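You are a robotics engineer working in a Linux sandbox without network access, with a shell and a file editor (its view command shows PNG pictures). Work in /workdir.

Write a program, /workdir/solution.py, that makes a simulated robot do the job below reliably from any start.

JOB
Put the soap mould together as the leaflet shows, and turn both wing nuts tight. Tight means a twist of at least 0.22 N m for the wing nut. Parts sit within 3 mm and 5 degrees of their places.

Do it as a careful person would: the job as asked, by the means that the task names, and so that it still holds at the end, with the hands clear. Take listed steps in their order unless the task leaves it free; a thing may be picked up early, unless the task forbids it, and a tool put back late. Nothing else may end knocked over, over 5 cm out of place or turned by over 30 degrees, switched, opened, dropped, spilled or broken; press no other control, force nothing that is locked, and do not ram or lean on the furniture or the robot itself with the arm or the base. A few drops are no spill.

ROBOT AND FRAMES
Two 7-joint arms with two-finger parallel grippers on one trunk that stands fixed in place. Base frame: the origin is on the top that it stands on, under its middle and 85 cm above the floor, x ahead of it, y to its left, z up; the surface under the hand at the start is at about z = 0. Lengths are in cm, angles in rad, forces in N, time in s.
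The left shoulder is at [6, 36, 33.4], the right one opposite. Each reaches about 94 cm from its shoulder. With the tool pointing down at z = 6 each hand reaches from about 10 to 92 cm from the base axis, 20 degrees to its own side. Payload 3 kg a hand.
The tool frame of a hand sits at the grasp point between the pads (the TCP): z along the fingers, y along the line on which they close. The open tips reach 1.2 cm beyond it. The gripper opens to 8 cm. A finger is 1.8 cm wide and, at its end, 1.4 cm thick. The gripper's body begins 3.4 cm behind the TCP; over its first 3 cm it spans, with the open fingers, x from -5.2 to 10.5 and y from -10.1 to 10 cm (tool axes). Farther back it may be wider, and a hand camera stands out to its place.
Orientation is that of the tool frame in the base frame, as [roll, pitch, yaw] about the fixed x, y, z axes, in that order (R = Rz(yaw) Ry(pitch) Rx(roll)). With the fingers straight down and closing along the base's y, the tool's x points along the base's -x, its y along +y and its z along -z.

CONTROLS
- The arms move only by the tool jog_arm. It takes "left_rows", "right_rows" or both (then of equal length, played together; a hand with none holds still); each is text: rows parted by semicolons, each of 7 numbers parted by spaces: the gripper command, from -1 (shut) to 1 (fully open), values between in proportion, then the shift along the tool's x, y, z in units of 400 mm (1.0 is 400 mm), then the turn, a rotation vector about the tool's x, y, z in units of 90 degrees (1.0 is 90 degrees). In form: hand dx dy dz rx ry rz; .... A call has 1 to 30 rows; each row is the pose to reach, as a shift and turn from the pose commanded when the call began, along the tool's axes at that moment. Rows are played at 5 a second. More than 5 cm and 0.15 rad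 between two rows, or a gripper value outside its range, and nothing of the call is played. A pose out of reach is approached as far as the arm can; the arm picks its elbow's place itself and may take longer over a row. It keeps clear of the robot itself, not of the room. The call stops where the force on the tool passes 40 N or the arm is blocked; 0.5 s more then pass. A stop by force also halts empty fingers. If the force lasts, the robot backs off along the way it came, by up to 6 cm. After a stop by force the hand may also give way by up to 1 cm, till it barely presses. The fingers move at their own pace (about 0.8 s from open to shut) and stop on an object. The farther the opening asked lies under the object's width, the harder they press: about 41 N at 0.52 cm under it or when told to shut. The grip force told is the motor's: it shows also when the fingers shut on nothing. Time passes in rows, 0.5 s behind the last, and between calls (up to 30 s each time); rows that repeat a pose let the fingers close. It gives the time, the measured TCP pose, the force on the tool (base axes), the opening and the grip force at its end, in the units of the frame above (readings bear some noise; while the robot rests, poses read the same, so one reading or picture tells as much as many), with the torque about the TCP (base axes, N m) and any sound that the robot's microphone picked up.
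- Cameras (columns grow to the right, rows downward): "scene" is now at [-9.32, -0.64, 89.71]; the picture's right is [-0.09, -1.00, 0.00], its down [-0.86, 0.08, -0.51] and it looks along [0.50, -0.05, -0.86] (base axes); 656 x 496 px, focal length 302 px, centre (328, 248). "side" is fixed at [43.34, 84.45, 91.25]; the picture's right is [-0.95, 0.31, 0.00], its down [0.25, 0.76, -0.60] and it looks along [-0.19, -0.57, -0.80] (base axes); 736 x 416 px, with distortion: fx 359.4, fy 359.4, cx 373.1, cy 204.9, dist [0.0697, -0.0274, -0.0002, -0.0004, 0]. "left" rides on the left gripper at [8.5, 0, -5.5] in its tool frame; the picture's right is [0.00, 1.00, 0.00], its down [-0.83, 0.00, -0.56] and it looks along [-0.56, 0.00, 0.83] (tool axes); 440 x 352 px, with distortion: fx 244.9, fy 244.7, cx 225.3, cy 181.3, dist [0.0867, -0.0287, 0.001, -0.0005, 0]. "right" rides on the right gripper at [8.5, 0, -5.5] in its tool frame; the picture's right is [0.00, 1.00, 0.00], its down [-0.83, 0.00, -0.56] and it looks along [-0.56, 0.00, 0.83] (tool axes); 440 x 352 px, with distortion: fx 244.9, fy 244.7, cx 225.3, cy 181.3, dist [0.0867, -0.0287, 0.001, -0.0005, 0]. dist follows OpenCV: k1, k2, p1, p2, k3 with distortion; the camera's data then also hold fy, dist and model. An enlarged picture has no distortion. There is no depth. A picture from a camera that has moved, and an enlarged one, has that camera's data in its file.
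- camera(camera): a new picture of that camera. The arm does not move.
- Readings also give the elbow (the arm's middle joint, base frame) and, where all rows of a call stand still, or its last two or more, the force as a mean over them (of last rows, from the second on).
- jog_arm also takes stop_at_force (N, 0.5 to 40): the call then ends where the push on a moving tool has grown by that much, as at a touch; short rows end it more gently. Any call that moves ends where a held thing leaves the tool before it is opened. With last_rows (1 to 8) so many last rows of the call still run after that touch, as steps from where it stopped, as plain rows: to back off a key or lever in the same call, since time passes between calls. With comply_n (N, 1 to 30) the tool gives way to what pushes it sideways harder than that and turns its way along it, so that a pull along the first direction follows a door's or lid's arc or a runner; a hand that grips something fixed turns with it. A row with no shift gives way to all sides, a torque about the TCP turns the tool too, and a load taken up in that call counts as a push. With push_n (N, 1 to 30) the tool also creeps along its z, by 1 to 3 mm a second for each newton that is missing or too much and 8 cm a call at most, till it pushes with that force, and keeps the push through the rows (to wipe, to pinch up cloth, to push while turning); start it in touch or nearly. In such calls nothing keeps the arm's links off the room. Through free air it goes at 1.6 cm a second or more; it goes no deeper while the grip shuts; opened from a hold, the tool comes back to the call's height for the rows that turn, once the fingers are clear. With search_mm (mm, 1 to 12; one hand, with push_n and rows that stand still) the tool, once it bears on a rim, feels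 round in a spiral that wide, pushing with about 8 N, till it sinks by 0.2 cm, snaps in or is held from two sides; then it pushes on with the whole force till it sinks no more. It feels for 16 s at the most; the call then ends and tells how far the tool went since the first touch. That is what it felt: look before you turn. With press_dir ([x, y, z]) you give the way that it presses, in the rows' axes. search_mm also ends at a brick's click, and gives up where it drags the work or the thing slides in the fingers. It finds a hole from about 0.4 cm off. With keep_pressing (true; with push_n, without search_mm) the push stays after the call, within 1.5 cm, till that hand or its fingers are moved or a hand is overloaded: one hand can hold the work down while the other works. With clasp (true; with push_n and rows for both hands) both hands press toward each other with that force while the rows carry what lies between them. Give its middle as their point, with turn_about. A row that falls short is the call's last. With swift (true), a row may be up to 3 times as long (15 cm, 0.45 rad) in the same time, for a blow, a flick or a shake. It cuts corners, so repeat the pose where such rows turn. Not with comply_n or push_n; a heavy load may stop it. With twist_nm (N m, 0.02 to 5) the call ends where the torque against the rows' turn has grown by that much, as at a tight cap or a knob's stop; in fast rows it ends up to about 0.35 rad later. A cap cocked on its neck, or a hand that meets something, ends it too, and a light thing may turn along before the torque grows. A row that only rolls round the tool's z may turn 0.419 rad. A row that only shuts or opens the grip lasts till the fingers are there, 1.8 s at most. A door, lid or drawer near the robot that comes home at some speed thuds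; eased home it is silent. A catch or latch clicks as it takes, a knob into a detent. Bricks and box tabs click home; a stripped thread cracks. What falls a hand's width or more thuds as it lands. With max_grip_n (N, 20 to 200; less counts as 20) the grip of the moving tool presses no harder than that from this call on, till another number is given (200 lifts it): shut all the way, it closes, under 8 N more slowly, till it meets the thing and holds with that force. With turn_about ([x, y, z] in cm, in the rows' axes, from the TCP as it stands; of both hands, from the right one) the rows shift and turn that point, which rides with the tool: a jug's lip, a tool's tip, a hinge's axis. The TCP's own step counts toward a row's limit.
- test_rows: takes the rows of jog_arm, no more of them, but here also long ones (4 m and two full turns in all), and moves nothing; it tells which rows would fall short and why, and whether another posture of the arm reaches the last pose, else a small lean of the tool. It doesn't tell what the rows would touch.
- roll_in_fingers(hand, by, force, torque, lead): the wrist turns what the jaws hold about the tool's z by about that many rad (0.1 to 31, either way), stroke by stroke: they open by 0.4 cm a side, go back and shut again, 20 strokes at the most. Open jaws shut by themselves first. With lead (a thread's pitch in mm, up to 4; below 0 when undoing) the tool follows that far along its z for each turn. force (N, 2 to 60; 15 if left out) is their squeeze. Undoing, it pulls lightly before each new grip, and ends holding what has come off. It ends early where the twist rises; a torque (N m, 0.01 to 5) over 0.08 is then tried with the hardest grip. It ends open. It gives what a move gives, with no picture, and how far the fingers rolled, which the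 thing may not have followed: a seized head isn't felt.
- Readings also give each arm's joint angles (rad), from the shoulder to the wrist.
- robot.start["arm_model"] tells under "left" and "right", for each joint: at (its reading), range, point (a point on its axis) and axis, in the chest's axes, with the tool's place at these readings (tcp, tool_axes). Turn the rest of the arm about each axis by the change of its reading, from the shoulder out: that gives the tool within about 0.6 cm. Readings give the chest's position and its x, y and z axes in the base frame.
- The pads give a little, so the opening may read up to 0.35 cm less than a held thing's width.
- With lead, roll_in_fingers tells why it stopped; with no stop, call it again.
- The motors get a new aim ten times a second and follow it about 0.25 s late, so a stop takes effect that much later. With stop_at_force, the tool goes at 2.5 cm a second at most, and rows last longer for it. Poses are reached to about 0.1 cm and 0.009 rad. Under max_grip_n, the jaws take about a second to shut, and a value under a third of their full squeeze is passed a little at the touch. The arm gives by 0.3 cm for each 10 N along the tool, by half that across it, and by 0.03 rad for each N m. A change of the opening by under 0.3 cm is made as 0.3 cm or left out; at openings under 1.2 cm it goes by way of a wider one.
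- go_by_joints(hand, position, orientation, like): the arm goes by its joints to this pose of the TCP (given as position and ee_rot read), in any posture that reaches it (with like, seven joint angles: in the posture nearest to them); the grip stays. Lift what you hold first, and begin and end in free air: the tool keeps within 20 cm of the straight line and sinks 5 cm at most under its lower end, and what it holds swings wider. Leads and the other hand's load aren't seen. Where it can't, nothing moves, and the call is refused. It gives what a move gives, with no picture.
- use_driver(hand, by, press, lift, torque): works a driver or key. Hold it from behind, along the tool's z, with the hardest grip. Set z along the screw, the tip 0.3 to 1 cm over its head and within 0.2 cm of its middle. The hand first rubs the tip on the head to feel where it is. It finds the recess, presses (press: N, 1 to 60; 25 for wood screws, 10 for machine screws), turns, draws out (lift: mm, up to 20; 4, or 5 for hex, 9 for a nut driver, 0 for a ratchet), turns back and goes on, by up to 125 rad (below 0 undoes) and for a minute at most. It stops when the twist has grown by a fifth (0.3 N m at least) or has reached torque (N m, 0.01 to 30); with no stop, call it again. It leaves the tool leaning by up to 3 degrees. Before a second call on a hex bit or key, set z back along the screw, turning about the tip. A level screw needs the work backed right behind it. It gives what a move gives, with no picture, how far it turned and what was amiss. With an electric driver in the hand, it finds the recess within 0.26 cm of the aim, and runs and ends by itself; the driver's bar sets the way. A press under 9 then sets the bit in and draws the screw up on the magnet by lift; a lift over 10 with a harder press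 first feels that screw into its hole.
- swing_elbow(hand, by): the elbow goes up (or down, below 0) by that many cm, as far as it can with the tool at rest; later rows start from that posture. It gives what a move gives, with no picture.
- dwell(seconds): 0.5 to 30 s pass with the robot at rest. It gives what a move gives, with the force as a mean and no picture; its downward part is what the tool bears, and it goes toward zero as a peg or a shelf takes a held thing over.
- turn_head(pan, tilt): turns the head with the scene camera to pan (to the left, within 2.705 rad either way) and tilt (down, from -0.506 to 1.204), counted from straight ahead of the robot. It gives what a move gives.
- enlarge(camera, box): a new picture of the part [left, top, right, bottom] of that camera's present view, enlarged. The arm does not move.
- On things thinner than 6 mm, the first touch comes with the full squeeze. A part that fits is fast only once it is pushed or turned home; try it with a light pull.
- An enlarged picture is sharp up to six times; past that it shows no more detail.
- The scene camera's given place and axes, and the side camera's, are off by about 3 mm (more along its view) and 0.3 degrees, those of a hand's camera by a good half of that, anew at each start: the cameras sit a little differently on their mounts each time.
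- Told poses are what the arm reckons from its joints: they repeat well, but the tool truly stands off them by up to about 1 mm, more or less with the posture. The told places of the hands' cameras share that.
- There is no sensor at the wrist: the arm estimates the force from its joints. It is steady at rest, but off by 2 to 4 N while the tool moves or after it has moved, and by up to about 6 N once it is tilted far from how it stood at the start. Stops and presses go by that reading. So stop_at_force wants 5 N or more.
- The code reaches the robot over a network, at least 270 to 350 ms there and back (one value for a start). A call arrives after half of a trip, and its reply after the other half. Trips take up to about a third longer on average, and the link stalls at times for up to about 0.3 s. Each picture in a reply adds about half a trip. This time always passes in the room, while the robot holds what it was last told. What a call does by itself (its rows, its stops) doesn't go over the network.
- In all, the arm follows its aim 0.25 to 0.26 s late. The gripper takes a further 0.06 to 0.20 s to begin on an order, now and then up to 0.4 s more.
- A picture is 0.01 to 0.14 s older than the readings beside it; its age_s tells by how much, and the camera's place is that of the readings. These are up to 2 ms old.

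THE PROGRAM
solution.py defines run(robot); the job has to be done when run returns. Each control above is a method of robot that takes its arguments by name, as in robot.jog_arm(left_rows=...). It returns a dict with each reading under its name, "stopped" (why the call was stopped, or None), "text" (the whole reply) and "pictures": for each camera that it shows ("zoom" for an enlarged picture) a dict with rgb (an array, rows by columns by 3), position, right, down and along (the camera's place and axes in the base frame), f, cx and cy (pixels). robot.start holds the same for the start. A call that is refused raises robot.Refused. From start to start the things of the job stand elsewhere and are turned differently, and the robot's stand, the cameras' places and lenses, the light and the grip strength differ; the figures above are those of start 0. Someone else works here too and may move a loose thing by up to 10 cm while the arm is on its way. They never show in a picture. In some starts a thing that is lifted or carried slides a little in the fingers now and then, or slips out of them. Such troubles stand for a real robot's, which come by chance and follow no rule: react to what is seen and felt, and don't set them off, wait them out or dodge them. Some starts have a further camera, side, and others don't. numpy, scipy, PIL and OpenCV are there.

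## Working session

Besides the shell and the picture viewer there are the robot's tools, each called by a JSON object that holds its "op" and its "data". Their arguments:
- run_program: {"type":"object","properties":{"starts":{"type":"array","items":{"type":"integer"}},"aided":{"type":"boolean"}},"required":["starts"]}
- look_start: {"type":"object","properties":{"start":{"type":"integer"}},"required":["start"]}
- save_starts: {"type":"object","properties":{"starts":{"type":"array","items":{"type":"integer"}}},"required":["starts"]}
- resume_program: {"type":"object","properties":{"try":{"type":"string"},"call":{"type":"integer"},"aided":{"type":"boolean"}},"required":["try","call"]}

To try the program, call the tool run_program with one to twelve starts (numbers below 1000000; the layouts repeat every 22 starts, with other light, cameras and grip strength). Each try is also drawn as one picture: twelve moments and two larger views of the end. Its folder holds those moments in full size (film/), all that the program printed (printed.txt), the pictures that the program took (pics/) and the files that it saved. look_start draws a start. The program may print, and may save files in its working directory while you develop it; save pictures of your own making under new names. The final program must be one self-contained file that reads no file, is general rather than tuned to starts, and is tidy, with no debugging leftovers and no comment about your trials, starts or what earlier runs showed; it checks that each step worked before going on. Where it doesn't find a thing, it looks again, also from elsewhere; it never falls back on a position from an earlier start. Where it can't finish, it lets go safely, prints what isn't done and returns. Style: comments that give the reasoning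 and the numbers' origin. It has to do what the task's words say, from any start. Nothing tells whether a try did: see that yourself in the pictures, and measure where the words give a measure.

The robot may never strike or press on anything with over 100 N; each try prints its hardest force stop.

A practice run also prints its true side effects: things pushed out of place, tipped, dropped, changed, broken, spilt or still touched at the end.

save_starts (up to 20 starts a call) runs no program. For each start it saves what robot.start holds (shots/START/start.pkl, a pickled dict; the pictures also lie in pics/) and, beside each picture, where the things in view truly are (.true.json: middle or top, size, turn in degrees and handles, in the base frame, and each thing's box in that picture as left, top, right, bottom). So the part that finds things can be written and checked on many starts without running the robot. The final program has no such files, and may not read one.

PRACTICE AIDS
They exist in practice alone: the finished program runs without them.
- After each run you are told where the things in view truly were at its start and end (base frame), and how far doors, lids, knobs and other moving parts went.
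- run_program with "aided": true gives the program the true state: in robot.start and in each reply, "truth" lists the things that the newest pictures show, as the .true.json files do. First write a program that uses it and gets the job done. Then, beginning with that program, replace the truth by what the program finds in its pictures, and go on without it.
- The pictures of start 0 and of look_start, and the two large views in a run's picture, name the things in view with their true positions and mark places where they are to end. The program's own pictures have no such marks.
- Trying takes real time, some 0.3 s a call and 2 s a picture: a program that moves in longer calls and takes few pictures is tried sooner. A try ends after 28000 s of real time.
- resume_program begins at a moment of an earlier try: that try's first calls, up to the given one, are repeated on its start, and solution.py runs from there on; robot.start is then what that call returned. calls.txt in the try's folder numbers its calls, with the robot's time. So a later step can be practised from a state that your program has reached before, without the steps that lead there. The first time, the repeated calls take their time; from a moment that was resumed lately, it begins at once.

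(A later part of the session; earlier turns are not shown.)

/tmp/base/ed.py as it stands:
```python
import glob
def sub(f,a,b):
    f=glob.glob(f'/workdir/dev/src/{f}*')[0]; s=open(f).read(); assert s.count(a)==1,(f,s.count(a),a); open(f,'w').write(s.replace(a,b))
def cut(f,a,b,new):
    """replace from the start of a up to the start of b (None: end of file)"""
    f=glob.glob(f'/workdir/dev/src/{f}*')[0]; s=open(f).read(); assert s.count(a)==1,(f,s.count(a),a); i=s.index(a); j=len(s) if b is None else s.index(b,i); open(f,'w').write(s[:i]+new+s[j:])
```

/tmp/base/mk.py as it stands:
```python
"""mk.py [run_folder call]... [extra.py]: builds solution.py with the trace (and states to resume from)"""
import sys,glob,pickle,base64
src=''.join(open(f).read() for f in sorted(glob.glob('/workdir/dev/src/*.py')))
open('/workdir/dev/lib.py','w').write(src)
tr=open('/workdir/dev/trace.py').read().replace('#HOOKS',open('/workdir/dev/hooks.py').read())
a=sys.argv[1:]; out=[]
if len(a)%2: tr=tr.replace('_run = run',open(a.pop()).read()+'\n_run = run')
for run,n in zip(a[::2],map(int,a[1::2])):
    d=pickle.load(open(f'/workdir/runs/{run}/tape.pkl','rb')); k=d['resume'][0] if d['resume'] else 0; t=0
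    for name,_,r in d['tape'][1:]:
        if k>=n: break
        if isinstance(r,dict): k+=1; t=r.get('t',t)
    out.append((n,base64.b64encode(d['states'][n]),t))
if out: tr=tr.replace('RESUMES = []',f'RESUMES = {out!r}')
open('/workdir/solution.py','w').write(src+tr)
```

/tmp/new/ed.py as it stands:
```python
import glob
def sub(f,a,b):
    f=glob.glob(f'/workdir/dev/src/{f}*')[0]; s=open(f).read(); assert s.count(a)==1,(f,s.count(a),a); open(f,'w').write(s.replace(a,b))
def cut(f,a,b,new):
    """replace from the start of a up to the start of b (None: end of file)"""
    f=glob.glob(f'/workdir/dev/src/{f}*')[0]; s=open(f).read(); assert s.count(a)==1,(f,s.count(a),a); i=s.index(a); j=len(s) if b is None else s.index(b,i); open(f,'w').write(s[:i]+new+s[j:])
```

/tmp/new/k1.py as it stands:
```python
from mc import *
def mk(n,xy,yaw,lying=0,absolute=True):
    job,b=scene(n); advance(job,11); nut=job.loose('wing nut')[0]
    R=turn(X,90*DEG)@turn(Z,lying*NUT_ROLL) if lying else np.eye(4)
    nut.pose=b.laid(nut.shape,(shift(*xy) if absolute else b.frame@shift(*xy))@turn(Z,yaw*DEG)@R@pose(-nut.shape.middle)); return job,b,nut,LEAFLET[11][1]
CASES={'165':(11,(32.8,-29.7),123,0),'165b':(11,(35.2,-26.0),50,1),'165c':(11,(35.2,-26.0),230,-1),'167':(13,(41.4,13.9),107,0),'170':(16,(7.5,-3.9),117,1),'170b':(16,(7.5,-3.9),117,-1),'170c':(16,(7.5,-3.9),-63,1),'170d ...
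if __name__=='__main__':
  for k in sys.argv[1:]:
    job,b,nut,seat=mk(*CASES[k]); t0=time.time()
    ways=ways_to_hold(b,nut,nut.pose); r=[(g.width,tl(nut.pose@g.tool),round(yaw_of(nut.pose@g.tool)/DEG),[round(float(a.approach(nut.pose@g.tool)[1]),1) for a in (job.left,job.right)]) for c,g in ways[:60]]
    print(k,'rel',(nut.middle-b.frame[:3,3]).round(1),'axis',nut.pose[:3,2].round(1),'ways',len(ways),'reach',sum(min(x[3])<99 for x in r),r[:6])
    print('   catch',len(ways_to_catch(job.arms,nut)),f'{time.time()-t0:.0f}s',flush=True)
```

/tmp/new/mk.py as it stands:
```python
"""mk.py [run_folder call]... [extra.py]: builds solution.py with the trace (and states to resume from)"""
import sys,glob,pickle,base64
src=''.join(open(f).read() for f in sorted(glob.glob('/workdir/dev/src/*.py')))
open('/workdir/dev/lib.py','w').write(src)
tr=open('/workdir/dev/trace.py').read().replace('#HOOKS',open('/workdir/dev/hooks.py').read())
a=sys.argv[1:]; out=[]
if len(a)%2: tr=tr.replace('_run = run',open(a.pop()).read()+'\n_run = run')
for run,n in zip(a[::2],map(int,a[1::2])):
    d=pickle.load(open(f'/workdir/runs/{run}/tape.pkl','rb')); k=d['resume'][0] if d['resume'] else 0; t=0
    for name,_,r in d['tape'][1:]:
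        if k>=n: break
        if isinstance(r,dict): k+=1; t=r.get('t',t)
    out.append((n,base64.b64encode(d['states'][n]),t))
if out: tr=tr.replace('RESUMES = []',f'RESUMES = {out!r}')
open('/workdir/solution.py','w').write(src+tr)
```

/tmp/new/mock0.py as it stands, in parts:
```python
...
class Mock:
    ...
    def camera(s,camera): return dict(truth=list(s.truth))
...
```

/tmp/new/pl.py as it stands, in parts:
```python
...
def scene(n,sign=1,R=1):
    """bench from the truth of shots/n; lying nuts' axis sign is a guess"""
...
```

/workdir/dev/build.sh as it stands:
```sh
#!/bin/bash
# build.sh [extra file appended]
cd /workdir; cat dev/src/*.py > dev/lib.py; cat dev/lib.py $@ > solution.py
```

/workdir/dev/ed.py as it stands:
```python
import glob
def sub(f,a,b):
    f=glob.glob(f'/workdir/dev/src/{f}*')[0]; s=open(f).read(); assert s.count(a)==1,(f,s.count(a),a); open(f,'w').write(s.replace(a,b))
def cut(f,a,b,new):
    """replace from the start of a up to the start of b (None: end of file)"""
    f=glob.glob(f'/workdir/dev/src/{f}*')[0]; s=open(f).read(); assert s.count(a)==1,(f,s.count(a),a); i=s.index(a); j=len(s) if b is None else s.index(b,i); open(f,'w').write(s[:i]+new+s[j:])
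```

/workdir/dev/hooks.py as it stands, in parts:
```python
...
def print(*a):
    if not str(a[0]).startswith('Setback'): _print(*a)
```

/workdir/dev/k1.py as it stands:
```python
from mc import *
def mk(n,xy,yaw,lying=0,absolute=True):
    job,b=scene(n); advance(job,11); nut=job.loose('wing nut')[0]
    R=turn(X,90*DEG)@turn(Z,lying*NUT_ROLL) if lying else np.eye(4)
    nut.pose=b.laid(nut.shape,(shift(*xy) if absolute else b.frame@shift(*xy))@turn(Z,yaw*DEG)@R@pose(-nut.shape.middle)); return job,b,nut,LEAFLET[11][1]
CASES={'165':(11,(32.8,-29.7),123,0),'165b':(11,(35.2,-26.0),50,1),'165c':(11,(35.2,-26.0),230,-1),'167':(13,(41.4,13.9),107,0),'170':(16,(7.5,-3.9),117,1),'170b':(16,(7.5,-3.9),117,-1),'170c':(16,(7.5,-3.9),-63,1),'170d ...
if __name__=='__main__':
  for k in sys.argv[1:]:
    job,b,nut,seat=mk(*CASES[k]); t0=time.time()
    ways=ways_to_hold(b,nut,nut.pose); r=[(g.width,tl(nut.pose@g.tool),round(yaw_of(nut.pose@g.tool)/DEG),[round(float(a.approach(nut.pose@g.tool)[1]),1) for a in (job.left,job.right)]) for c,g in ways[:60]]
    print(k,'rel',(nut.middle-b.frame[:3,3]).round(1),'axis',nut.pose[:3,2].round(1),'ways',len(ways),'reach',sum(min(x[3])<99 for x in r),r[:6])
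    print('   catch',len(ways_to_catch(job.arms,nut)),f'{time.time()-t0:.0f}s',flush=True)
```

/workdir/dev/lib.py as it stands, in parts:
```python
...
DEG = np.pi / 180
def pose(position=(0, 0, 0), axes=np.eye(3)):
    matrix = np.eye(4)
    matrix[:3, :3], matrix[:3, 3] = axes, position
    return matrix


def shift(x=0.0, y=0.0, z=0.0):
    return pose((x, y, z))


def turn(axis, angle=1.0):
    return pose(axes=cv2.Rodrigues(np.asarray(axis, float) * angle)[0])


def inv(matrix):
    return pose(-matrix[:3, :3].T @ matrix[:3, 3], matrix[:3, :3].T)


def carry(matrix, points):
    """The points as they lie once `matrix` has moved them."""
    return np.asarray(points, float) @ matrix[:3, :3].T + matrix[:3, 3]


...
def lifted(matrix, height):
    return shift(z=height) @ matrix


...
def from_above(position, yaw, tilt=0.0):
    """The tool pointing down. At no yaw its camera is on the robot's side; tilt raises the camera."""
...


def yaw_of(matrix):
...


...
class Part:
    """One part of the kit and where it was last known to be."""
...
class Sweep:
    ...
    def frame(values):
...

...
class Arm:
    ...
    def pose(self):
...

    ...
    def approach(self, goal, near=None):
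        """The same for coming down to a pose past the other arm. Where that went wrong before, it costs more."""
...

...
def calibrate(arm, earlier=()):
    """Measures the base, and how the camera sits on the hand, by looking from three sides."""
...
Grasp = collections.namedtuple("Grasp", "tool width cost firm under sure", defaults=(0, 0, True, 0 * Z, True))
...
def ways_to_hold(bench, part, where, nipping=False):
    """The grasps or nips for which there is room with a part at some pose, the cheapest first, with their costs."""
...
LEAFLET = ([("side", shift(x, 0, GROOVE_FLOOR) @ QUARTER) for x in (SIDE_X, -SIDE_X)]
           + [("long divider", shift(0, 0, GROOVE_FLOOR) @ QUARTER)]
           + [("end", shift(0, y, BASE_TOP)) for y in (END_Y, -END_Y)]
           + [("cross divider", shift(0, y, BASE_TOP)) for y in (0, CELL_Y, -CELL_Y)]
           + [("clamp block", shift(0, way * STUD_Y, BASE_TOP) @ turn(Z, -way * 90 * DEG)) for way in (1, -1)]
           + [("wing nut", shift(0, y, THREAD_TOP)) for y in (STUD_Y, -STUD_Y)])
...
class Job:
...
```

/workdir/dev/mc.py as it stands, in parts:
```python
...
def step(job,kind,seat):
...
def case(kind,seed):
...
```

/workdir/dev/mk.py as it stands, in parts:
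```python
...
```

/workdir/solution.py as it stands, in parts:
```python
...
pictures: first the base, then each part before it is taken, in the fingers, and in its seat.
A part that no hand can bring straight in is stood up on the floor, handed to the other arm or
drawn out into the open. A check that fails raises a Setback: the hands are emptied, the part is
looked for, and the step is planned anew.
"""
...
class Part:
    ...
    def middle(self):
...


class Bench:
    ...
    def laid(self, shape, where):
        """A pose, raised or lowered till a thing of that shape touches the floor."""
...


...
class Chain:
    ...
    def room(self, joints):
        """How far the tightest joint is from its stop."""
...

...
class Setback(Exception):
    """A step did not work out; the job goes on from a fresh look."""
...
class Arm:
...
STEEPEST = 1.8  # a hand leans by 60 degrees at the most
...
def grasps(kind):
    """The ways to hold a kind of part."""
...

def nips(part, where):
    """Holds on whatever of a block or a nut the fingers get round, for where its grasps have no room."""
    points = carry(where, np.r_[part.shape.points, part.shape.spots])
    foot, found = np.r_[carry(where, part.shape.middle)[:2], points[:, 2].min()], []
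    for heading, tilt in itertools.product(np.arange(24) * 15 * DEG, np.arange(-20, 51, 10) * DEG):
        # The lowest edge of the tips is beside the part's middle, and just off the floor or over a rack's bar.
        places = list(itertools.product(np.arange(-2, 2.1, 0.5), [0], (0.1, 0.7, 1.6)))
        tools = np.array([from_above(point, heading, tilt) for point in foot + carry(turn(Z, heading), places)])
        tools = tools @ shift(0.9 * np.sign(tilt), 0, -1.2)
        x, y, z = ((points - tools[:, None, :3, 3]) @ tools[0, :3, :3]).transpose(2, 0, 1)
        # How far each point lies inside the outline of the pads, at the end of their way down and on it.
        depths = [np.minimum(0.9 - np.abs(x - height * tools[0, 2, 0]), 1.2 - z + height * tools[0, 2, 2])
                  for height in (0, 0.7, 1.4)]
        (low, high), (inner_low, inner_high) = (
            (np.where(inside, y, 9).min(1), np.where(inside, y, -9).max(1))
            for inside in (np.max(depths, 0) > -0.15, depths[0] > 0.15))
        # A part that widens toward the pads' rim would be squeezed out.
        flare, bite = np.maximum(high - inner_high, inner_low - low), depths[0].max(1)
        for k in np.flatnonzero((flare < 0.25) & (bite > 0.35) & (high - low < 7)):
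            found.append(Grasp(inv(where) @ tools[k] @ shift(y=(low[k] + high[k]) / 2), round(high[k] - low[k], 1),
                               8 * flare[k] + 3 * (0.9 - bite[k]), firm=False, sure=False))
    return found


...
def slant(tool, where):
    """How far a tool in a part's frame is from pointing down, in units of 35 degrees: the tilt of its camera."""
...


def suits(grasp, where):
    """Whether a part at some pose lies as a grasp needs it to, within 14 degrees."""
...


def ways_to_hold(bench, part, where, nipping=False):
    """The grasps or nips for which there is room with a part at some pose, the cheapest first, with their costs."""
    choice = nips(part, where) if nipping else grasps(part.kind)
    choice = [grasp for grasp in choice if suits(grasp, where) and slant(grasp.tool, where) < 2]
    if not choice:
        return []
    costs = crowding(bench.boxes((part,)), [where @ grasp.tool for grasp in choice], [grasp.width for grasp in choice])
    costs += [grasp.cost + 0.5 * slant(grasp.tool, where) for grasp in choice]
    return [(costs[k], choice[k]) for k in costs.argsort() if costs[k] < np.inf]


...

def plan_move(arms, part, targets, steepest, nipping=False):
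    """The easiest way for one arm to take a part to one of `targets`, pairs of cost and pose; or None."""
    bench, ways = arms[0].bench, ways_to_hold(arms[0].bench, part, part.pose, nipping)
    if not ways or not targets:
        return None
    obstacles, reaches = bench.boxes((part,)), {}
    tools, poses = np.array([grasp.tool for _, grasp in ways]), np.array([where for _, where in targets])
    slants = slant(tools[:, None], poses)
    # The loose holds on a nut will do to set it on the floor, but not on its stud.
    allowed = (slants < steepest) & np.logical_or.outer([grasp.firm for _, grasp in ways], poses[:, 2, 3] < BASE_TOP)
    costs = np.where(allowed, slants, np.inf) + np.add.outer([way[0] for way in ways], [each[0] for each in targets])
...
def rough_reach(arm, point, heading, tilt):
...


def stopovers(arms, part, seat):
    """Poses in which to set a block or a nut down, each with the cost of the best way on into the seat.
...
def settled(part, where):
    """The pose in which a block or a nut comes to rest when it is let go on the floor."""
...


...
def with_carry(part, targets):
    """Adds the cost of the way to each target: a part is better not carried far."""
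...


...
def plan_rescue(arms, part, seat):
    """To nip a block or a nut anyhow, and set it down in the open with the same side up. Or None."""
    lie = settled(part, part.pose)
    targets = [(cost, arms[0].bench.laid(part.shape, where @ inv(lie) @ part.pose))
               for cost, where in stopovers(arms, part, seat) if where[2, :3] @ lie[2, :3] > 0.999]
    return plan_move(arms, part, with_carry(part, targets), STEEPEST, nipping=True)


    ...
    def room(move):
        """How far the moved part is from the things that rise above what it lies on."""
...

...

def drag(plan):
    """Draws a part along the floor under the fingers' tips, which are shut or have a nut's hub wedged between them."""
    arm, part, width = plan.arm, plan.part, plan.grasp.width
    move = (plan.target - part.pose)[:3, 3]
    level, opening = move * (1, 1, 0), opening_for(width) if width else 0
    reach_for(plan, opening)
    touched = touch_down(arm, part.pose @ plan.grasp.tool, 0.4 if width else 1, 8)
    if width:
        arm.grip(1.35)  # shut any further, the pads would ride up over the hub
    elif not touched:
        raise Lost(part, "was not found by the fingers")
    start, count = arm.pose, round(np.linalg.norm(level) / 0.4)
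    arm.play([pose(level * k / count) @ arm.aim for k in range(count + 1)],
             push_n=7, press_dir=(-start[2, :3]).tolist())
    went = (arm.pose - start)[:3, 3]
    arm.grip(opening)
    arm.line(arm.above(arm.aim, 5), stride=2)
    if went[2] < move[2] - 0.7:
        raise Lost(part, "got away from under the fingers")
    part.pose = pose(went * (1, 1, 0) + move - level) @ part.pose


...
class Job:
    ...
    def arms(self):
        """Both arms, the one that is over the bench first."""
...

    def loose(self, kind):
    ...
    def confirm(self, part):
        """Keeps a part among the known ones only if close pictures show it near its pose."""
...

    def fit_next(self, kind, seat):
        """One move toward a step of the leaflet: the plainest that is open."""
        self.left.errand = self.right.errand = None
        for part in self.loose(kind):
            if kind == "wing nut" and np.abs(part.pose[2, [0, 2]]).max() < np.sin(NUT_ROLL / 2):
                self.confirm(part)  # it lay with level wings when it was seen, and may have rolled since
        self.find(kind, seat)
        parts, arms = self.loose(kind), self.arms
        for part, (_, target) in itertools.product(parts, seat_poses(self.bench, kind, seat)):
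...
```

```bash
cd /workdir; cat > dev/k4.py <<'E'
from k1 import *
import lib
def nips2(part, where, H, T, A, L, fl=.25, bi=.35):
    points = carry(where, np.r_[part.shape.points, part.shape.spots])
    foot, found = np.r_[carry(where, part.shape.middle)[:2], points[:, 2].min()], []
    for heading, tilt in itertools.product(H * DEG, T * DEG):
        places = list(itertools.product(A, [0], L))
        tools = np.array([from_above(point, heading, tilt) for point in foot + carry(turn(Z, heading), places)])
        tools = tools @ shift(0.9 * np.sign(tilt), 0, -1.2)
        x, y, z = ((points - tools[:, None, :3, 3]) @ tools[0, :3, :3]).transpose(2, 0, 1)
        depths = [np.minimum(0.9 - np.abs(x - height * tools[0, 2, 0]), 1.2 - z + height * tools[0, 2, 2]) for height in (0, 0.7, 1.4)]
        (low, high), (inner_low, inner_high) = ((np.where(inside, y, 9).min(1), np.where(inside, y, -9).max(1)) for inside in (np.max(depths, 0) > -0.15, depths[0] > 0.15))
        flare, bite = np.maximum(high - inner_high, inner_low - low), depths[0].max(1)
        for k in np.flatnonzero((flare < fl) & (bite > bi) & (high - low < 7)):
            found.append(Grasp(inv(where) @ tools[k] @ shift(y=(low[k] + high[k]) / 2), round(high[k] - low[k], 1), 8 * flare[k] + 3 * (0.9 - bite[k]), firm=False, sure=False))
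    return found
V={'now':(np.arange(24)*15.,np.arange(-20,51,10),np.arange(-2,2.1,.5),(.1,.7,1.6)),
   'fine':(np.arange(48)*7.5,np.arange(-30,61,10),np.arange(-2.4,2.5,.3),(.1,.6,1.1,1.6)),
   'loose':(np.arange(24)*15.,np.arange(-30,61,10),np.arange(-2,2.1,.5),(.1,.7,1.2,1.6),.45,.3),
   'both':(np.arange(48)*7.5,np.arange(-30,61,10),np.arange(-2.4,2.5,.3),(.1,.6,1.1,1.6),.45,.3)}
for k in sys.argv[1:]:
    if k in CASES: job,b,nut,seat=mk(*CASES[k])
    else:
        rg,n,job,b,nut,seat=case('wing nut',int(k))
    out=[]
    for name,v in V.items():
        lib.nips=lambda p,w: nips2(p,w,*v); t0=time.time()
        ways=ways_to_hold(b,nut,nut.pose,True); t1=time.time()
        r=[(round(float(c),1),tl(nut.pose@g.tool),round(yaw_of(nut.pose@g.tool)/DEG)) for c,g in ways[:40] if min(a.approach(nut.pose@g.tool)[1] for a in job.arms)<99]
        out.append(f"{name} {len(ways)}/{len(r)} {r[:2]} {t1-t0:.0f}s")
    print(k,(nut.middle-b.frame[:3,3]).round(1),' | '.join(out),flush=True)
E
timeout 560 dev/par dev/k4.py "170 170b 170c 170d 165 167 104" "7 8 13 22 91 93 97 84"
```

```text
170 [-24.2  -7.1   0.8] now 0/0 [] 0s | fine 1/0 [] 2s | loose 0/0 [] 1s | both 3/1 [(5.2, 50, 128)] 2s
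170b [-24.2  -7.1   0.8] now 2/2 [(3.6, 50, 120), (3.8, 50, 120)] 0s | fine 11/10 [(3.3, 50, 128), (3.3, 50, 120)] 2s | loose 3/3 [(3.6, 50, 120), (3.8, 50, 120)] 1s | both 13/12 [(3.3, 50, 128), (3.3, 50, 120)] 2s
170c [-24.2  -7.1   0.8] now 2/2 [(4.0, 50, 120), (4.4, 50, 120)] 0s | fine 7/7 [(3.4, 50, 113), (3.4, 50, 120)] 2s | loose 3/3 [(4.0, 50, 120), (4.4, 50, 120)] 1s | both 22/22 [(3.4, 50, 113), (3.4, 50, 120)] 2s
170d [-24.2  -7.1   0.8] now 0/0 [] 0s | fine 2/2 [(3.9, 50, 120), (4.7, 50, 135)] 2s | loose 0/0 [] 1s | both 10/10 [(3.8, 50, 128), (3.9, 50, 120)] 3s
165 [ -4.  -32.9   1. ] now 0/0 [] 1s | fine 11/11 [(3.0, -30, 113), (3.2, -20, 97)] 3s | loose 5/5 [(3.1, -20, 90), (3.3, -30, 120)] 1s | both 15/15 [(3.0, -30, 113), (3.2, -20, 97)] 3s
167 [ 4.6 20.7  1.9] now 3/3 [(3.7, -10, -150), (5.9, 10, 30)] 0s | fine 4/4 [(4.1, -10, -150), (4.6, 10, 30)] 3s | loose 3/3 [(3.7, -10, -150), (5.9, 10, 30)] 1s | both 9/9 [(4.1, -10, -150), (4.6, 10, 30)] 3s
104 [-23.5  -0.6   0.8] now 0/0 [] 0s | fine 0/0 [] 2s | loose 0/0 [] 1s | both 0/0 [] 2s
7 [ 8.1 14.1  1.7] now 0/0 [] 0s | fine 0/0 [] 2s | loose 0/0 [] 1s | both 0/0 [] 3s
8 [-15.2 -33.    1. ] now 0/0 [] 1s | fine 0/0 [] 3s | loose 0/0 [] 1s | both 0/0 [] 4s
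13 [ 6.5 16.3  1.7] now 0/0 [] 0s | fine 0/0 [] 2s | loose 0/0 [] 1s | both 0/0 [] 3s
22 [ 6.4 17.9  1.9] now 0/0 [] 0s | fine 0/0 [] 3s | loose 0/0 [] 1s | both 0/0 [] 3s
91 [ 8.6 16.8  1.7] now 0/0 [] 0s | fine 0/0 [] 2s | loose 0/0 [] 1s | both 0/0 [] 2s
93 [ 6.4 24.   1.7] now 0/0 [] 0s | fine 0/0 [] 2s | loose 0/0 [] 1s | both 0/0 [] 2s
97 [ 10.  -33.5   0.8] now 0/0 [] 0s | fine 0/0 [] 2s | loose 0/0 [] 1s | both 1/1 [(5.8, 10, -180)] 2s
84 [ -1.3 -16.5   1.7] now 0/0 [] 0s | fine 0/0 [] 2s | loose 0/0 [] 1s | both 0/0 [] 3s
```

```bash
cd /workdir; cat > /tmp/edit.py <<'E'
from ed import *
sub('60','''def nips(part, where):
    """Holds on whatever of a block or a nut the fingers get round, for where its grasps have no room."""
    points = carry(where, np.r_[part.shape.points, part.shape.spots])
    foot, found = np.r_[carry(where, part.shape.middle)[:2], points[:, 2].min()], []
    for heading, tilt in itertools.product(np.arange(24) * 15 * DEG, np.arange(-20, 51, 10) * DEG):
        # The lowest edge of the tips is beside the part's middle, and just off the floor or over a rack's bar.
        places = list(itertools.product(np.arange(-2, 2.1, 0.5), [0], (0.1, 0.7, 1.6)))
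''','''def nips(part):
    """Holds on whatever of a block or a nut the fingers get round, for where its grasps have no room."""
    points = carry(part.pose, np.r_[part.shape.points, part.shape.spots])
    foot, found = np.r_[part.middle[:2], points[:, 2].min()], []
    # The lowest edge of the tips is beside the part's middle, from just off the floor to over a rack's bar.
    places = list(itertools.product(np.arange(-8, 9) * 0.3, [0], (0.1, 0.6, 1.1, 1.6)))
    for heading, tilt in itertools.product(np.arange(48) * 7.5 * DEG, np.arange(-30, 61, 10) * DEG):
''')
sub('60','''(flare < 0.25) & (bite > 0.35) & (high - low < 7)):
            found.append(Grasp(inv(where) @ tools[k] @ shift(y=(low[k] + high[k]) / 2), round(high[k] - low[k], 1),
                               8 * flare[k] + 3 * (0.9 - bite[k]), firm=False, sure=False))''','''(flare < 0.45) & (bite > 0.3) & (high - low < 7)):
            found.append(Grasp(inv(part.pose) @ tools[k] @ shift(y=(low[k] + high[k]) / 2), round(high[k] - low[k], 1),
                               8 * flare[k] + 3 * (0.9 - bite[k]), firm=False, sure=False))''')
sub('60','''def ways_to_hold(bench, part, where, nipping=False):
    """The grasps or nips for which there is room with a part at some pose, the cheapest first, with their costs."""
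    choice = nips(part, where) if nipping else grasps(part.kind)
    choice = [grasp for grasp in choice if suits(grasp, where) and slant(grasp.tool, where) < 2]
''','''def ways_to_hold(bench, part, where, choice=None):
    """The grasps for which there is room with a part at some pose, the cheapest first, with their costs."""
    choice = [grasp for grasp in (grasps(part.kind) if choice is None else choice)
              if suits(grasp, where) and slant(grasp.tool, where) < 2]
''')
sub('60','steepest, nipping=False):','steepest, choice=None):')
sub('60','part, part.pose, nipping)','part, part.pose, choice)')
sub('60','''    lie = settled(part, part.pose)
    targets = [(cost, arms[0].bench.laid(part.shape, where @ inv(lie) @ part.pose))
               for cost, where in stopovers(arms, part, seat) if where[2, :3] @ lie[2, :3] > 0.999]
    return plan_move(arms, part, with_carry(part, targets), STEEPEST, nipping=True)''','''    bench, lie = arms[0].bench, settled(part, part.pose)
    in_reach = (nip for _, nip in ways_to_hold(bench, part, part.pose, nips(part))[:2000]
                if any(arm.approach(part.pose @ nip.tool)[1] < np.inf for arm in arms))
    targets = [(cost, bench.laid(part.shape, where @ inv(lie) @ part.pose))
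               for cost, where in stopovers(arms, part, seat) if where[2, :3] @ lie[2, :3] > 0.999]
    return plan_move(arms, part, with_carry(part, targets), STEEPEST, list(itertools.islice(in_reach, 80)))''')
sub('80','''            drag(plan)
            return self.confirm(plan.part)
''','''            return self.draw_out(plan)
''')
sub('80','''    def fit_next(self''','''    def draw_out(self, plan):
        """Drags a part toward the open, and looks whether it has come along."""
        before = plan.part.middle
        drag(plan)
        self.confirm(plan.part)
        if np.linalg.norm(plan.part.middle - before) < 1:
            raise Setback(f"the {plan.part.kind} did not come along with the fingers")

    def fit_next(self''')
sub('00','''A part that no hand can bring straight in is stood up on the floor, handed to the other arm or
drawn out into the open. A check that fails raises a Setback: the hands are emptied, the part is
looked for, and the step is planned anew.''','''A part that no hand can bring straight in is stood up on the floor or handed to the other arm;
one that lies in a tight corner is first lifted or drawn out into the open. A check that fails
raises a Setback: the hands are emptied, the part is looked for, and the step is planned anew.''')
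E
PYTHONPATH=dev:$PYTHONPATH python /tmp/edit.py; dev/build.sh; awk 'length>120{print FILENAME": "FNR}' solution.py
cat > dev/k5.py <<'E'
from k1 import *
for k in sys.argv[1:]:
    job,b,nut,seat=mk(*CASES[k]); t0=time.time()
    for q in job.loose('wing nut')[1:]: b.parts.remove(q)
    line=[]
    for _ in range(7):
        how,p=step(job,'wing nut',seat); line.append(how+(f"({p.cost:.0f} {p.arm.side[0]} tilt{tl(nut.pose@p.grasp.tool)} ->{(p.target[:2,3]-b.frame[:2,3]).round()})" if p else ''))
        if how not in('via','nip'): break
        nut.visited.append(nut.pose); nut.pose=settled(nut,p.target)
    print(k,' '.join(line),f'{time.time()-t0:.0f}s',__import__('resource').getrusage(0).ru_maxrss//1024,'MB',flush=True); rough_reach.cache_clear()
E
timeout 570 dev/par dev/k5.py "170 170b 170c 170d" "165 165b 165c 167"
```

```text
170 nip(25 l tilt50 ->[-12. -28.]) via(15 l tilt-6 ->[-14. -22.]) via(11 l tilt40 ->[-13. -21.]) fit(1 l tilt0 ->[  0. -11.]) 36s 212 MB
170b nip(22 l tilt50 ->[ -9. -20.]) via(14 l tilt-10 ->[-13. -27.]) fit(1 l tilt0 ->[  0. -11.]) 29s 216 MB
170c nip(20 l tilt50 ->[-14. -22.]) via(11 l tilt40 ->[-13. -21.]) fit(1 l tilt0 ->[  0. -11.]) 29s 217 MB
170d nip(20 l tilt50 ->[-14. -22.]) via(12 l tilt40 ->[-13. -21.]) fit(1 l tilt0 ->[  0. -11.]) 28s 217 MB
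165 nip(7 l tilt-20 ->[-10. -27.]) fit(1 l tilt0 ->[  0. -11.]) 30s 209 MB
165b nip(18 l tilt-10 ->[-12. -22.]) via(10 l tilt40 ->[-13. -21.]) fit(1 l tilt0 ->[  0. -11.]) 38s 212 MB
165c via(11 l tilt-20 ->[-10. -27.]) fit(1 l tilt0 ->[  0. -11.]) 23s 214 MB
167 nip(9 l tilt-10 ->[-13. -15.]) fit(0 l tilt0 ->[  0. -11.]) 27s 214 MB
```

```bash
cd /workdir; for s in 165 167 170; do echo == $s; cat runs/046_start$s/printed.txt; wc -l runs/046_start$s/calls.txt; tail -4 runs/046_start$s/calls.txt | cut -c1-200; ls runs/046_start$s; done
```

```text
== 165
Setback: the cross divider is not in the fingers
Setback: the left arm was stopped on its way: stopped (left hand): the held thing left the tool; the commanded pose is now the measured one
Setback: the left arm was stopped on its way: stopped (left hand): the held thing left the tool; the commanded pose is now the measured one
Setback: the wing nut got away from under the fingers
Setback: no hand gets at the wing nut
Setback: no hand gets at the wing nut
Not done: the wing nut is not in. Steps left: wing nut.
718 runs/046_start165/calls.txt
715 1503.9 s jog_arm
716 1506.5 s go_by_joints
717 1509.3 s go_by_joints
718 1511.7 s go_by_joints
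calls.txt
film
film.png
pics
printed.txt
solution.py
== 167
Setback: the cross divider is not in the fingers
Setback: the left arm has no clear way
Setback: the left arm was stopped on its way: stopped (left hand): the held thing left the tool; the commanded pose is now the measured one
Setback: no hand gets at the wing nut
Setback: no hand gets at the wing nut
Setback: no hand gets at the wing nut
Not done: the wing nut is not in. Steps left: wing nut.
489 runs/046_start167/calls.txt
486 941.1 s enlarge
487 943.5 s jog_arm
488 945.5 s go_by_joints
489 948.2 s go_by_joints
calls.txt
film
film.png
pics
printed.txt
solution.py
== 170
Setback: the wing nut is no longer where it was
Setback: no hand gets at the wing nut
Setback: no hand gets at the wing nut
Setback: no hand gets at the wing nut
Not done: the wing nut is not in. Steps left: wing nut.
474 runs/046_start170/calls.txt
471 925.3 s jog_arm
472 926.7 s jog_arm
473 929.6 s go_by_joints
474 931.8 s go_by_joints
calls.txt
film
film.png
pics
printed.txt
solution.py
```

```bash
cd /workdir; cat > dev/x4.py <<'E'
def _survey(job):
    b=job.bench; r=job.left.robot; t=r.start['t']
    r.start['pictures'] = {c: r.camera(camera=c)['pictures'][c] for c in ('left', 'right')}
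    b.frame=shift(*((36.75,3.2) if t>1400 else (36.75,-6.8) if t>940 else (31.75,3.2)))
    for kind,seat in LEAFLET[:11]:
        p=Part(kind,b.frame@seat); p.seat=seat; p.tight=True; b.parts.append(p)
    b.parts[-1].pose=lifted(b.parts[-1].pose,-0.6)
    for a in (job.left,job.right): calibrate(a)
    for p in b.parts: p.pose=b.frame@p.seat
Job.survey=_survey
Job.inspect=lambda job: None
E
python dev/mk.py dev/x4.py; python - <<'E'
import sys; sys.path.insert(0,'/workdir/dev')
from pl import *
for n in (11,13,16): print(scene(n)[1].frame[:2,3])
E
```

```text
[36.75  3.17]
[36.75 -6.83]
[31.75  3.17]
```

{"op": "resume_program", "data": {"try": "046_start170", "call": 474}}

```text
start 170: the program ran to its end; ended at 1321 s after 184 calls; force stops 0; side effects: none; picture: runs/048_start170/film.png
truly, at the start (base frame, cm): mould side middle [28.3, 28.8, 3.7], turned 0.0 degrees; mould side middle [28.3, 21.0, 3.7], turned 0.0 degrees; long divider middle [28.3, 24.9, 3.7], turned 0.0 degrees; mould end middle [30.3, -13.7, 3.4], turned 0.0 degrees; mould end middle [30.3, -17.0, 3.4], turned 0.0 degrees; cross divider middle [30.3, -19.9, 3.4], turned 0.0 degrees; cross divider middle [30.3, -22.6, 3.4], turned 0.0 degrees; cross divider middle [30.3, -25.3, 3.4], turned 0.0 degrees; clamp block middle [18.1, 13.2, 3.6], turned -90.0 degrees; clamp block middle [18.1, 5.2, 3.6], turned -90.0 degrees; wing nut middle [14.5, -7.6, 1.0], turned 82.0 degrees; wing nut middle [18.9, -27.0, 1.7], turned -15.0 degrees; shutter crank middle [65.1, -23.0, 38.4], turned to 0.0 degrees (shut 0.0, open 360.0); sprayer pump handle middle [58.0, 7.0, 24.1], slid to 0.0 (shut 0.0, open 9.0); stain spray trigger middle [45.3, 20.3, 18.3], turned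 to -0.0 degrees (shut 0.0, open 18.0); sprayer vent button middle [61.4, 7.0, 19.0], slid to -0.0 (shut 0.0, open 0.4)
truly, at the end (base frame, cm): mould side middle [26.0, 3.1, 4.6], turned 90.0 degrees; mould side middle [37.6, 3.0, 4.6], turned -90.0 degrees; long divider middle [31.8, 3.1, 4.6], turned -90.0 degrees; mould end middle [31.8, 11.9, 4.9], turned 180.0 degrees; mould end middle [31.7, -5.8, 4.9], turned -1.0 degrees; cross divider middle [31.7, 3.1, 4.9], turned -1.0 degrees; cross divider middle [31.8, 7.3, 4.9], turned 180.0 degrees; cross divider middle [31.8, -1.2, 4.9], turned 180.0 degrees; clamp block middle [31.9, 13.8, 5.4], turned 90.0 degrees; clamp block middle [31.7, -7.6, 5.4], turned -90.0 degrees; wing nut middle [31.7, -8.3, 9.1], turned 68.0 degrees; wing nut middle [31.8, 14.5, 9.1], turned 149.0 degrees; detergent pump middle [59.0, 78.0, 22.9], slid to -0.0 (shut 0.0, open 1.3); softener pump middle [59.0, 64.0, 22.9], slid to -0.0 (shut 0.0, open 1.3); water pitcher middle [23.6, 79.0, 8.5], turned -125.0 degrees; hand-crank washer lid middle [47.8, 105.0, 24.0], turned to -0.0 degrees (shut 0.0, open 100.0)
truly, parts that move: shutter crank turns from 0 (shut) to 360 (open) degrees: 0 at the start, 0 to 0 on the way, 0 at the end; sprayer pump handle slides from 0 (shut) to 90 (open) mm: 0 at the start, 0 to 0 on the way, 0 at the end; stain spray trigger turns from 0 (shut) to 18 (open) degrees: -0 at the start, -0 to -0 on the way, -0 at the end; sprayer vent button slides from 0 (shut) to 4 (open) mm: -0 at the start, -0 to -0 on the way, -0 at the end; sprayer trigger button slides from 0 (shut) to 4 (open) mm: -0 at the start, -0 to -0 on the way, -0 at the end; soap flaker crank turns from 0 (shut) to 360 (open) degrees: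 0 at the start, 0 to 0 on the way, 0 at the end; flake drawer slides from 0 (shut) to 80 (open) mm: 0 at the start, 0 to 0 on the way, 0 at the end; softener pump slides from 0 (shut) to 13 (open) mm: -0 at the start, -0 to -0 on the way, -0 at the end
The mould is together and both wing nuts are tight.
calls 184 t 1320.5 cpu 41 MB 298
```

```bash
cd /workdir; dev/lg 048_start170 | cut -c1-200 | head -50
```

```text
 22 970.3 recognise -> 0.08 [ 2.3 -13.88 11.56] r[125.3 -73.1 158.4] 1.0s
 34 991.4 recognise -> 0.73 [-24.92 -8.03 0.7 ] r[ 89.7 -16. 140.4] 0.9s
 34 991.4 take left nut c21.2 at[-0.03 1.84 0.52] w1.40 tilt 50->50 from [-24.92 -8.02 0.81] r[ 90. -16. 140.3] to [-10. -19.97 1.71] r[ 90. -16. 0.2]
 43 1029.7 set_down [-10. -19.97 1.71] r[ 90. -16. 0.2]
 59 1059.3 recognise -> 0.72 [ -9.62 -20.09 1.44] r[ 87.6 -16.7 -12.9] 0.8s
 59 1059.3 take left nut c14.4 at[0.17 0.59 1.59] w4.05 tilt -10->51 from [ -9.62 -20.12 1.71] r[ 90. -16. -13.5] to [-13.52 -21. 1.31] r[30. 0. 90.2]
 67 1087.6 set_down [-13.52 -21. 1.31] r[30. 0. 90.2]
 87 1122.7 recognise -> 0.70 [-13.44 -20.83 0.74] r[ 1.2 0.6 -87.4] 0.9s
 87 1122.7 take left nut c0.4 at[0. 0. 1.95] w4.10 tilt 0->0 from [-13.44 -20.83 0.91] r[ 0. 0. -87.4] to [ 0. -11.45 8.7 ] r[ 0. 0. -60.]
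 108 1155.6 tighten STATE nut
 175 1302.6 spin -> 224: roll 44 stopped in row 9 (left hand): the torque grew by the amount asked; the 0.0s
 177 1308.2 spin -> 63: roll 55 stopped in row 16 (left hand): the torque grew by the amount asked; th 0.0s
```

{"op": "resume_program", "data": {"try": "046_start167", "call": 489}}

```text
start 167: the program ran to its end; ended at 1405 s after 214 calls; force stops 0; side effects: none; picture: runs/049_start167/film.png
truly, at the start (base frame, cm): mould side middle [33.3, 18.8, 3.7], turned 0.0 degrees; mould side middle [33.3, 11.0, 3.7], turned 0.0 degrees; long divider middle [33.3, 14.9, 3.7], turned 0.0 degrees; mould end middle [35.3, -23.7, 3.4], turned 0.0 degrees; mould end middle [18.8, -26.8, 3.0], turned -6.0 degrees; cross divider middle [35.3, -29.9, 3.4], turned 0.0 degrees; cross divider middle [35.3, -32.6, 3.4], turned 0.0 degrees; cross divider middle [35.3, -35.3, 3.4], turned 0.0 degrees; clamp block middle [23.1, 3.2, 3.6], turned -90.0 degrees; clamp block middle [23.1, -4.8, 3.6], turned -90.0 degrees; wing nut middle [22.1, -19.9, 1.7], turned -158.0 degrees; wing nut middle [25.0, -33.7, 1.7], turned 96.0 degrees; sprayer pump handle middle [63.0, -3.0, 24.1], slid to 0.0 (shut 0.0, open 9.0); sprayer trigger button middle [63.0, -8.8, 21.0], slid to -0.0 (shut 0.0, open 0.4); shutter crank middle [70.1, -33.0, 38.4], turned to 0.0 degrees (shut 0.0, open 360.0); stain spray trigger middle [50.3, 10.3, 18.3], turned to -0.0 degrees (shut 0.0, open 18.0)
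truly, at the end (base frame, cm): mould side middle [30.9, -6.9, 4.6], turned 90.0 degrees; mould side middle [42.5, -6.9, 4.6], turned -90.0 degrees; long divider middle [36.7, -6.9, 4.6], turned -90.0 degrees; mould end middle [36.7, 2.0, 4.9], turned 0.0 degrees; mould end middle [36.7, -15.7, 4.9], turned 0.0 degrees; cross divider middle [36.8, -6.8, 4.9], turned 0.0 degrees; cross divider middle [36.7, -2.7, 4.9], turned 0.0 degrees; cross divider middle [36.8, -11.1, 4.9], turned 0.0 degrees; clamp block middle [36.6, -17.6, 5.4], turned -90.0 degrees; clamp block middle [36.8, 3.9, 5.4], turned 90.0 degrees; wing nut middle [36.8, 4.6, 9.1], turned -68.0 degrees; wing nut middle [47.8, 12.7, 0.8], turned 81.0 degrees; hand-crank washer lid middle [52.8, 95.0, 24.0], turned to -0.0 degrees (shut 0.0, open 100.0); water pitcher middle [28.6, 69.0, 8.5], turned -125.0 degrees; detergent pump middle [64.0, 68.0, 22.9], slid to -0.0 (shut 0.0, open 1.3); grater drum middle [38.0, -48.0, 13.5], turned to 0.0 degrees (shut 0.0, open 360.0)
truly, parts that move: sprayer pump handle slides from 0 (shut) to 90 (open) mm: 0 at the start, 0 to 0 on the way, 0 at the end; sprayer trigger button slides from 0 (shut) to 4 (open) mm: -0 at the start, -0 to -0 on the way, -0 at the end; shutter crank turns from 0 (shut) to 360 (open) degrees: 0 at the start, 0 to 0 on the way, 0 at the end; stain spray trigger turns from 0 (shut) to 18 (open) degrees: -0 at the start, -0 to -0 on the way, -0 at the end; soap flaker crank turns from 0 (shut) to 360 (open) degrees: 0 at the start, 0 to 0 on the way, 0 at the end; grater drum turns from 0 (shut) to 360 (open) degrees: 0 at the start, 0 to 0 on the way, 0 at the end; flake drawer slides from 0 (shut) to 80 (open) mm: 0 at the start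, 0 to 0 on the way, 0 at the end; hand-crank washer lid turns from 0 (shut) to 100 (open) degrees: -0 at the start, -0 to -0 on the way, -0 at the end
Not done: the wing nut is not in. Steps left: wing nut.
calls 214 t 1404.9 cpu 86 MB 313
```

{"op": "resume_program", "data": {"try": "046_start165", "call": 718}}

```text
start 165: the program ran to its end; ended at 1840 s after 156 calls; force stops 2, the hardest at 40 N; side effects: none; picture: runs/050_start165/film.png
truly, at the start (base frame, cm): mould side middle [33.3, 28.8, 3.7], turned 0.0 degrees; mould side middle [33.3, 21.0, 3.7], turned 0.0 degrees; long divider middle [33.3, 24.9, 3.7], turned 0.0 degrees; mould end middle [35.3, -13.7, 3.4], turned 0.0 degrees; mould end middle [35.3, -17.0, 3.4], turned 0.0 degrees; cross divider middle [35.3, -19.9, 3.4], turned 0.0 degrees; cross divider middle [35.3, -22.6, 3.4], turned 0.0 degrees; cross divider middle [35.3, -25.3, 3.4], turned 0.0 degrees; clamp block middle [23.1, 13.1, 3.6], turned -90.0 degrees; clamp block middle [23.1, 5.1, 3.6], turned -90.0 degrees; wing nut middle [23.5, -11.1, 1.7], turned -111.0 degrees; wing nut middle [21.9, -17.3, 1.7], turned 77.0 degrees; stain spray trigger middle [50.3, 20.3, 18.3], turned to -0.0 degrees (shut 0.0, open 18.0); sprayer pump handle middle [63.0, 7.0, 24.1], slid to 0.0 (shut 0.0, open 9.0); shutter crank middle [70.1, -23.0, 38.4], turned to 0.0 degrees (shut 0.0, open 360.0); stain spray middle [53.5, 20.8, 11.8], turned -170.0 degrees
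truly, at the end (base frame, cm): mould side middle [30.9, 3.3, 4.6], turned 89.0 degrees; mould side middle [42.5, 3.1, 4.6], turned -91.0 degrees; long divider middle [36.8, 3.2, 4.6], turned -91.0 degrees; mould end middle [36.8, 12.0, 4.9], turned 179.0 degrees; mould end middle [36.6, -5.6, 4.9], turned -1.0 degrees; cross divider middle [36.7, 3.1, 4.9], turned -1.0 degrees; cross divider middle [36.8, 7.4, 4.9], turned -1.0 degrees; cross divider middle [36.7, -1.0, 4.9], turned -1.0 degrees; clamp block middle [36.8, 13.8, 5.4], turned 90.0 degrees; clamp block middle [36.6, -7.5, 5.4], turned -91.0 degrees; wing nut middle [36.6, -8.2, 9.1], turned -32.0 degrees; wing nut middle [36.8, 14.6, 9.1], turned -171.0 degrees; water pitcher middle [28.6, 79.0, 8.5], turned -125.0 degrees; detergent pump middle [64.1, 78.0, 22.9], slid to -0.0 (shut 0.0, open 1.3); softener pump middle [64.0, 64.0, 22.9], slid to -0.0 (shut 0.0, open 1.3); hand-crank washer lid middle [52.8, 105.0, 24.0], turned to -0.0 degrees (shut 0.0, open 100.0)
truly, parts that move: stain spray trigger turns from 0 (shut) to 18 (open) degrees: -0 at the start, -0 to -0 on the way, -0 at the end; sprayer pump handle slides from 0 (shut) to 90 (open) mm: 0 at the start, 0 to 0 on the way, 0 at the end; shutter crank turns from 0 (shut) to 360 (open) degrees: 0 at the start, 0 to 0 on the way, 0 at the end; sprayer trigger button slides from 0 (shut) to 4 (open) mm: -0 at the start, -0 to -0 on the way, -0 at the end; soap flaker crank turns from 0 (shut) to 360 (open) degrees: 0 at the start, 0 to 0 on the way, 0 at the end; grater drum turns from 0 (shut) to 360 (open) degrees: 0 at the start, 0 to 0 on the way, 0 at the end; flake drawer slides from 0 (shut) to 80 (open) mm: 0 at the start, 0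 to 0 on the way, 0 at the end; softener pump slides from 0 (shut) to 13 (open) mm: -0 at the start, -0 to -0 on the way, -0 at the end
The mould is together and both wing nuts are tight.
calls 156 t 1840.3 cpu 42 MB 297
```

```bash
cd /workdir; dev/build.sh; dev/lg 049_start167 | cut -c1-220 | head -60; echo; grep -n -B4 -A2 "passed its limit" runs/050_start165/log.txt | cut -c1-220
```

```text
 21 983.1 recognise -> 0.11 [ -2.29 -13.98 10.19] r[ 81.8 -68.7 -171.9] 1.0s
 34 1011.4 recognise -> 0.13 [14.48 2.59 1.93] r[165. -17.6 94.9] 0.9s
 38 1018.0 recognise -> 0.11 [8.45 4.27 8.02] r[170.2 45.4 82.9] 0.9s
 55 1052.0 recognise -> 0.19 [ 9.86 18.18 4.14] r[127.8 -57.3 11.2] 0.8s
 60 1062.7 recognise -> 0.17 [ 2.42 -20.4 1.28] r[ 73.7 18. -94.1] 0.9s
 74 1092.0 recognise -> 0.08 [ 4.22 13.82 2.34] r[155.9 36.7 -34.4] 0.8s
 92 1129.0 recognise -> 0.19 [ 2.72 27.65 2.65] r[149.6 35.9 163.3] 0.9s
 92 1129.0 recover SETBACK no nut is to be seen
 98 1139.8 recognise -> 0.12 [ 1.44 -14.61 8.31] r[ 0.8 59.4 -179.1] 0.8s
 111 1168.0 recognise -> 0.20 [ 2.2 27.17 3.07] r[ 148.7 70.4 -153.3] 0.9s
 129 1205.0 recognise -> 0.17 [10.75 16.21 2.9 ] r[ 16.7 61.7 121.4] 0.8s
 144 1234.3 recognise -> 0.18 [ 3.22 27.71 3.47] r[ 71.1 -58. -57.5] 0.9s
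 148 1242.0 recognise -> 0.00 [ 5.24 13. 1.51] r[-141.4 -38.7 155.6] 0.8s
 159 1266.0 recover SETBACK no nut is to be seen
 163 1272.5 recognise -> 0.14 [ 1.8 -12.7 10.75] r[ 76.7 -60. 13. ] 0.9s
 179 1307.9 recognise -> 0.09 [10.39 -4.53 1.8 ] r[149.6 -11.1 -83.1] 0.9s
 196 1343.8 recognise -> 0.12 [10.65 16.22 8.41] r[147.8 -75.7 -70.8] 0.9s
 210 1368.8 recognise -> 0.65 [12.24 19.18 0.68] r[ 90.3 17.8 -98.5] 0.9s
 214 1404.9 recover SETBACK no hand gets at the nut
```

```bash
cd /workdir; ls runs/049_start167/pics | head -30; ls runs/049_start167/film runs/046_start167/film; diff <(head -489 runs/049_start167/calls.txt) runs/046_start167/calls.txt | head -10
```

```text
544_left.json
544_left.png
545_right.json
545_right.png
548_zoom.json
548_zoom.png
550_zoom.json
550_zoom.png
552_zoom.json
552_zoom.png
556_zoom.json
556_zoom.png
558_zoom.json
558_zoom.png
560_zoom.json
560_zoom.png
562_zoom.json
562_zoom.png
564_zoom.json
564_zoom.png
568_zoom.json
568_zoom.png
569_zoom.json
569_zoom.png
570_zoom.json
570_zoom.png
571_zoom.json
571_zoom.png
576_zoom.json
576_zoom.png
runs/046_start167/film:
00_0s.png
01_45s.png
02_73s.png
03_112s.png
04_159s.png
05_228s.png
06_287s.png
07_398s.png
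08_574s.png
09_756s.png
10_847s.png
11_948s.png

runs/049_start167/film:
00_0s.png
01_45s.png
02_99s.png
03_141s.png
04_202s.png
05_320s.png
06_444s.png
07_716s.png
08_843s.png
09_989s.png
10_1218s.png
11_1405s.png
311,489c311,489
< 311 577.2 s go_by_joints
< 312 578.6 s go_by_joints
< 313 580.1 s go_by_joints
< 314 582.1 s go_by_joints
< 315 585.0 s jog_arm
< 316 586.4 s jog_arm
< 317 588.1 s jog_arm
< 318 589.5 s jog_arm
< 319 591.9 s go_by_joints
```

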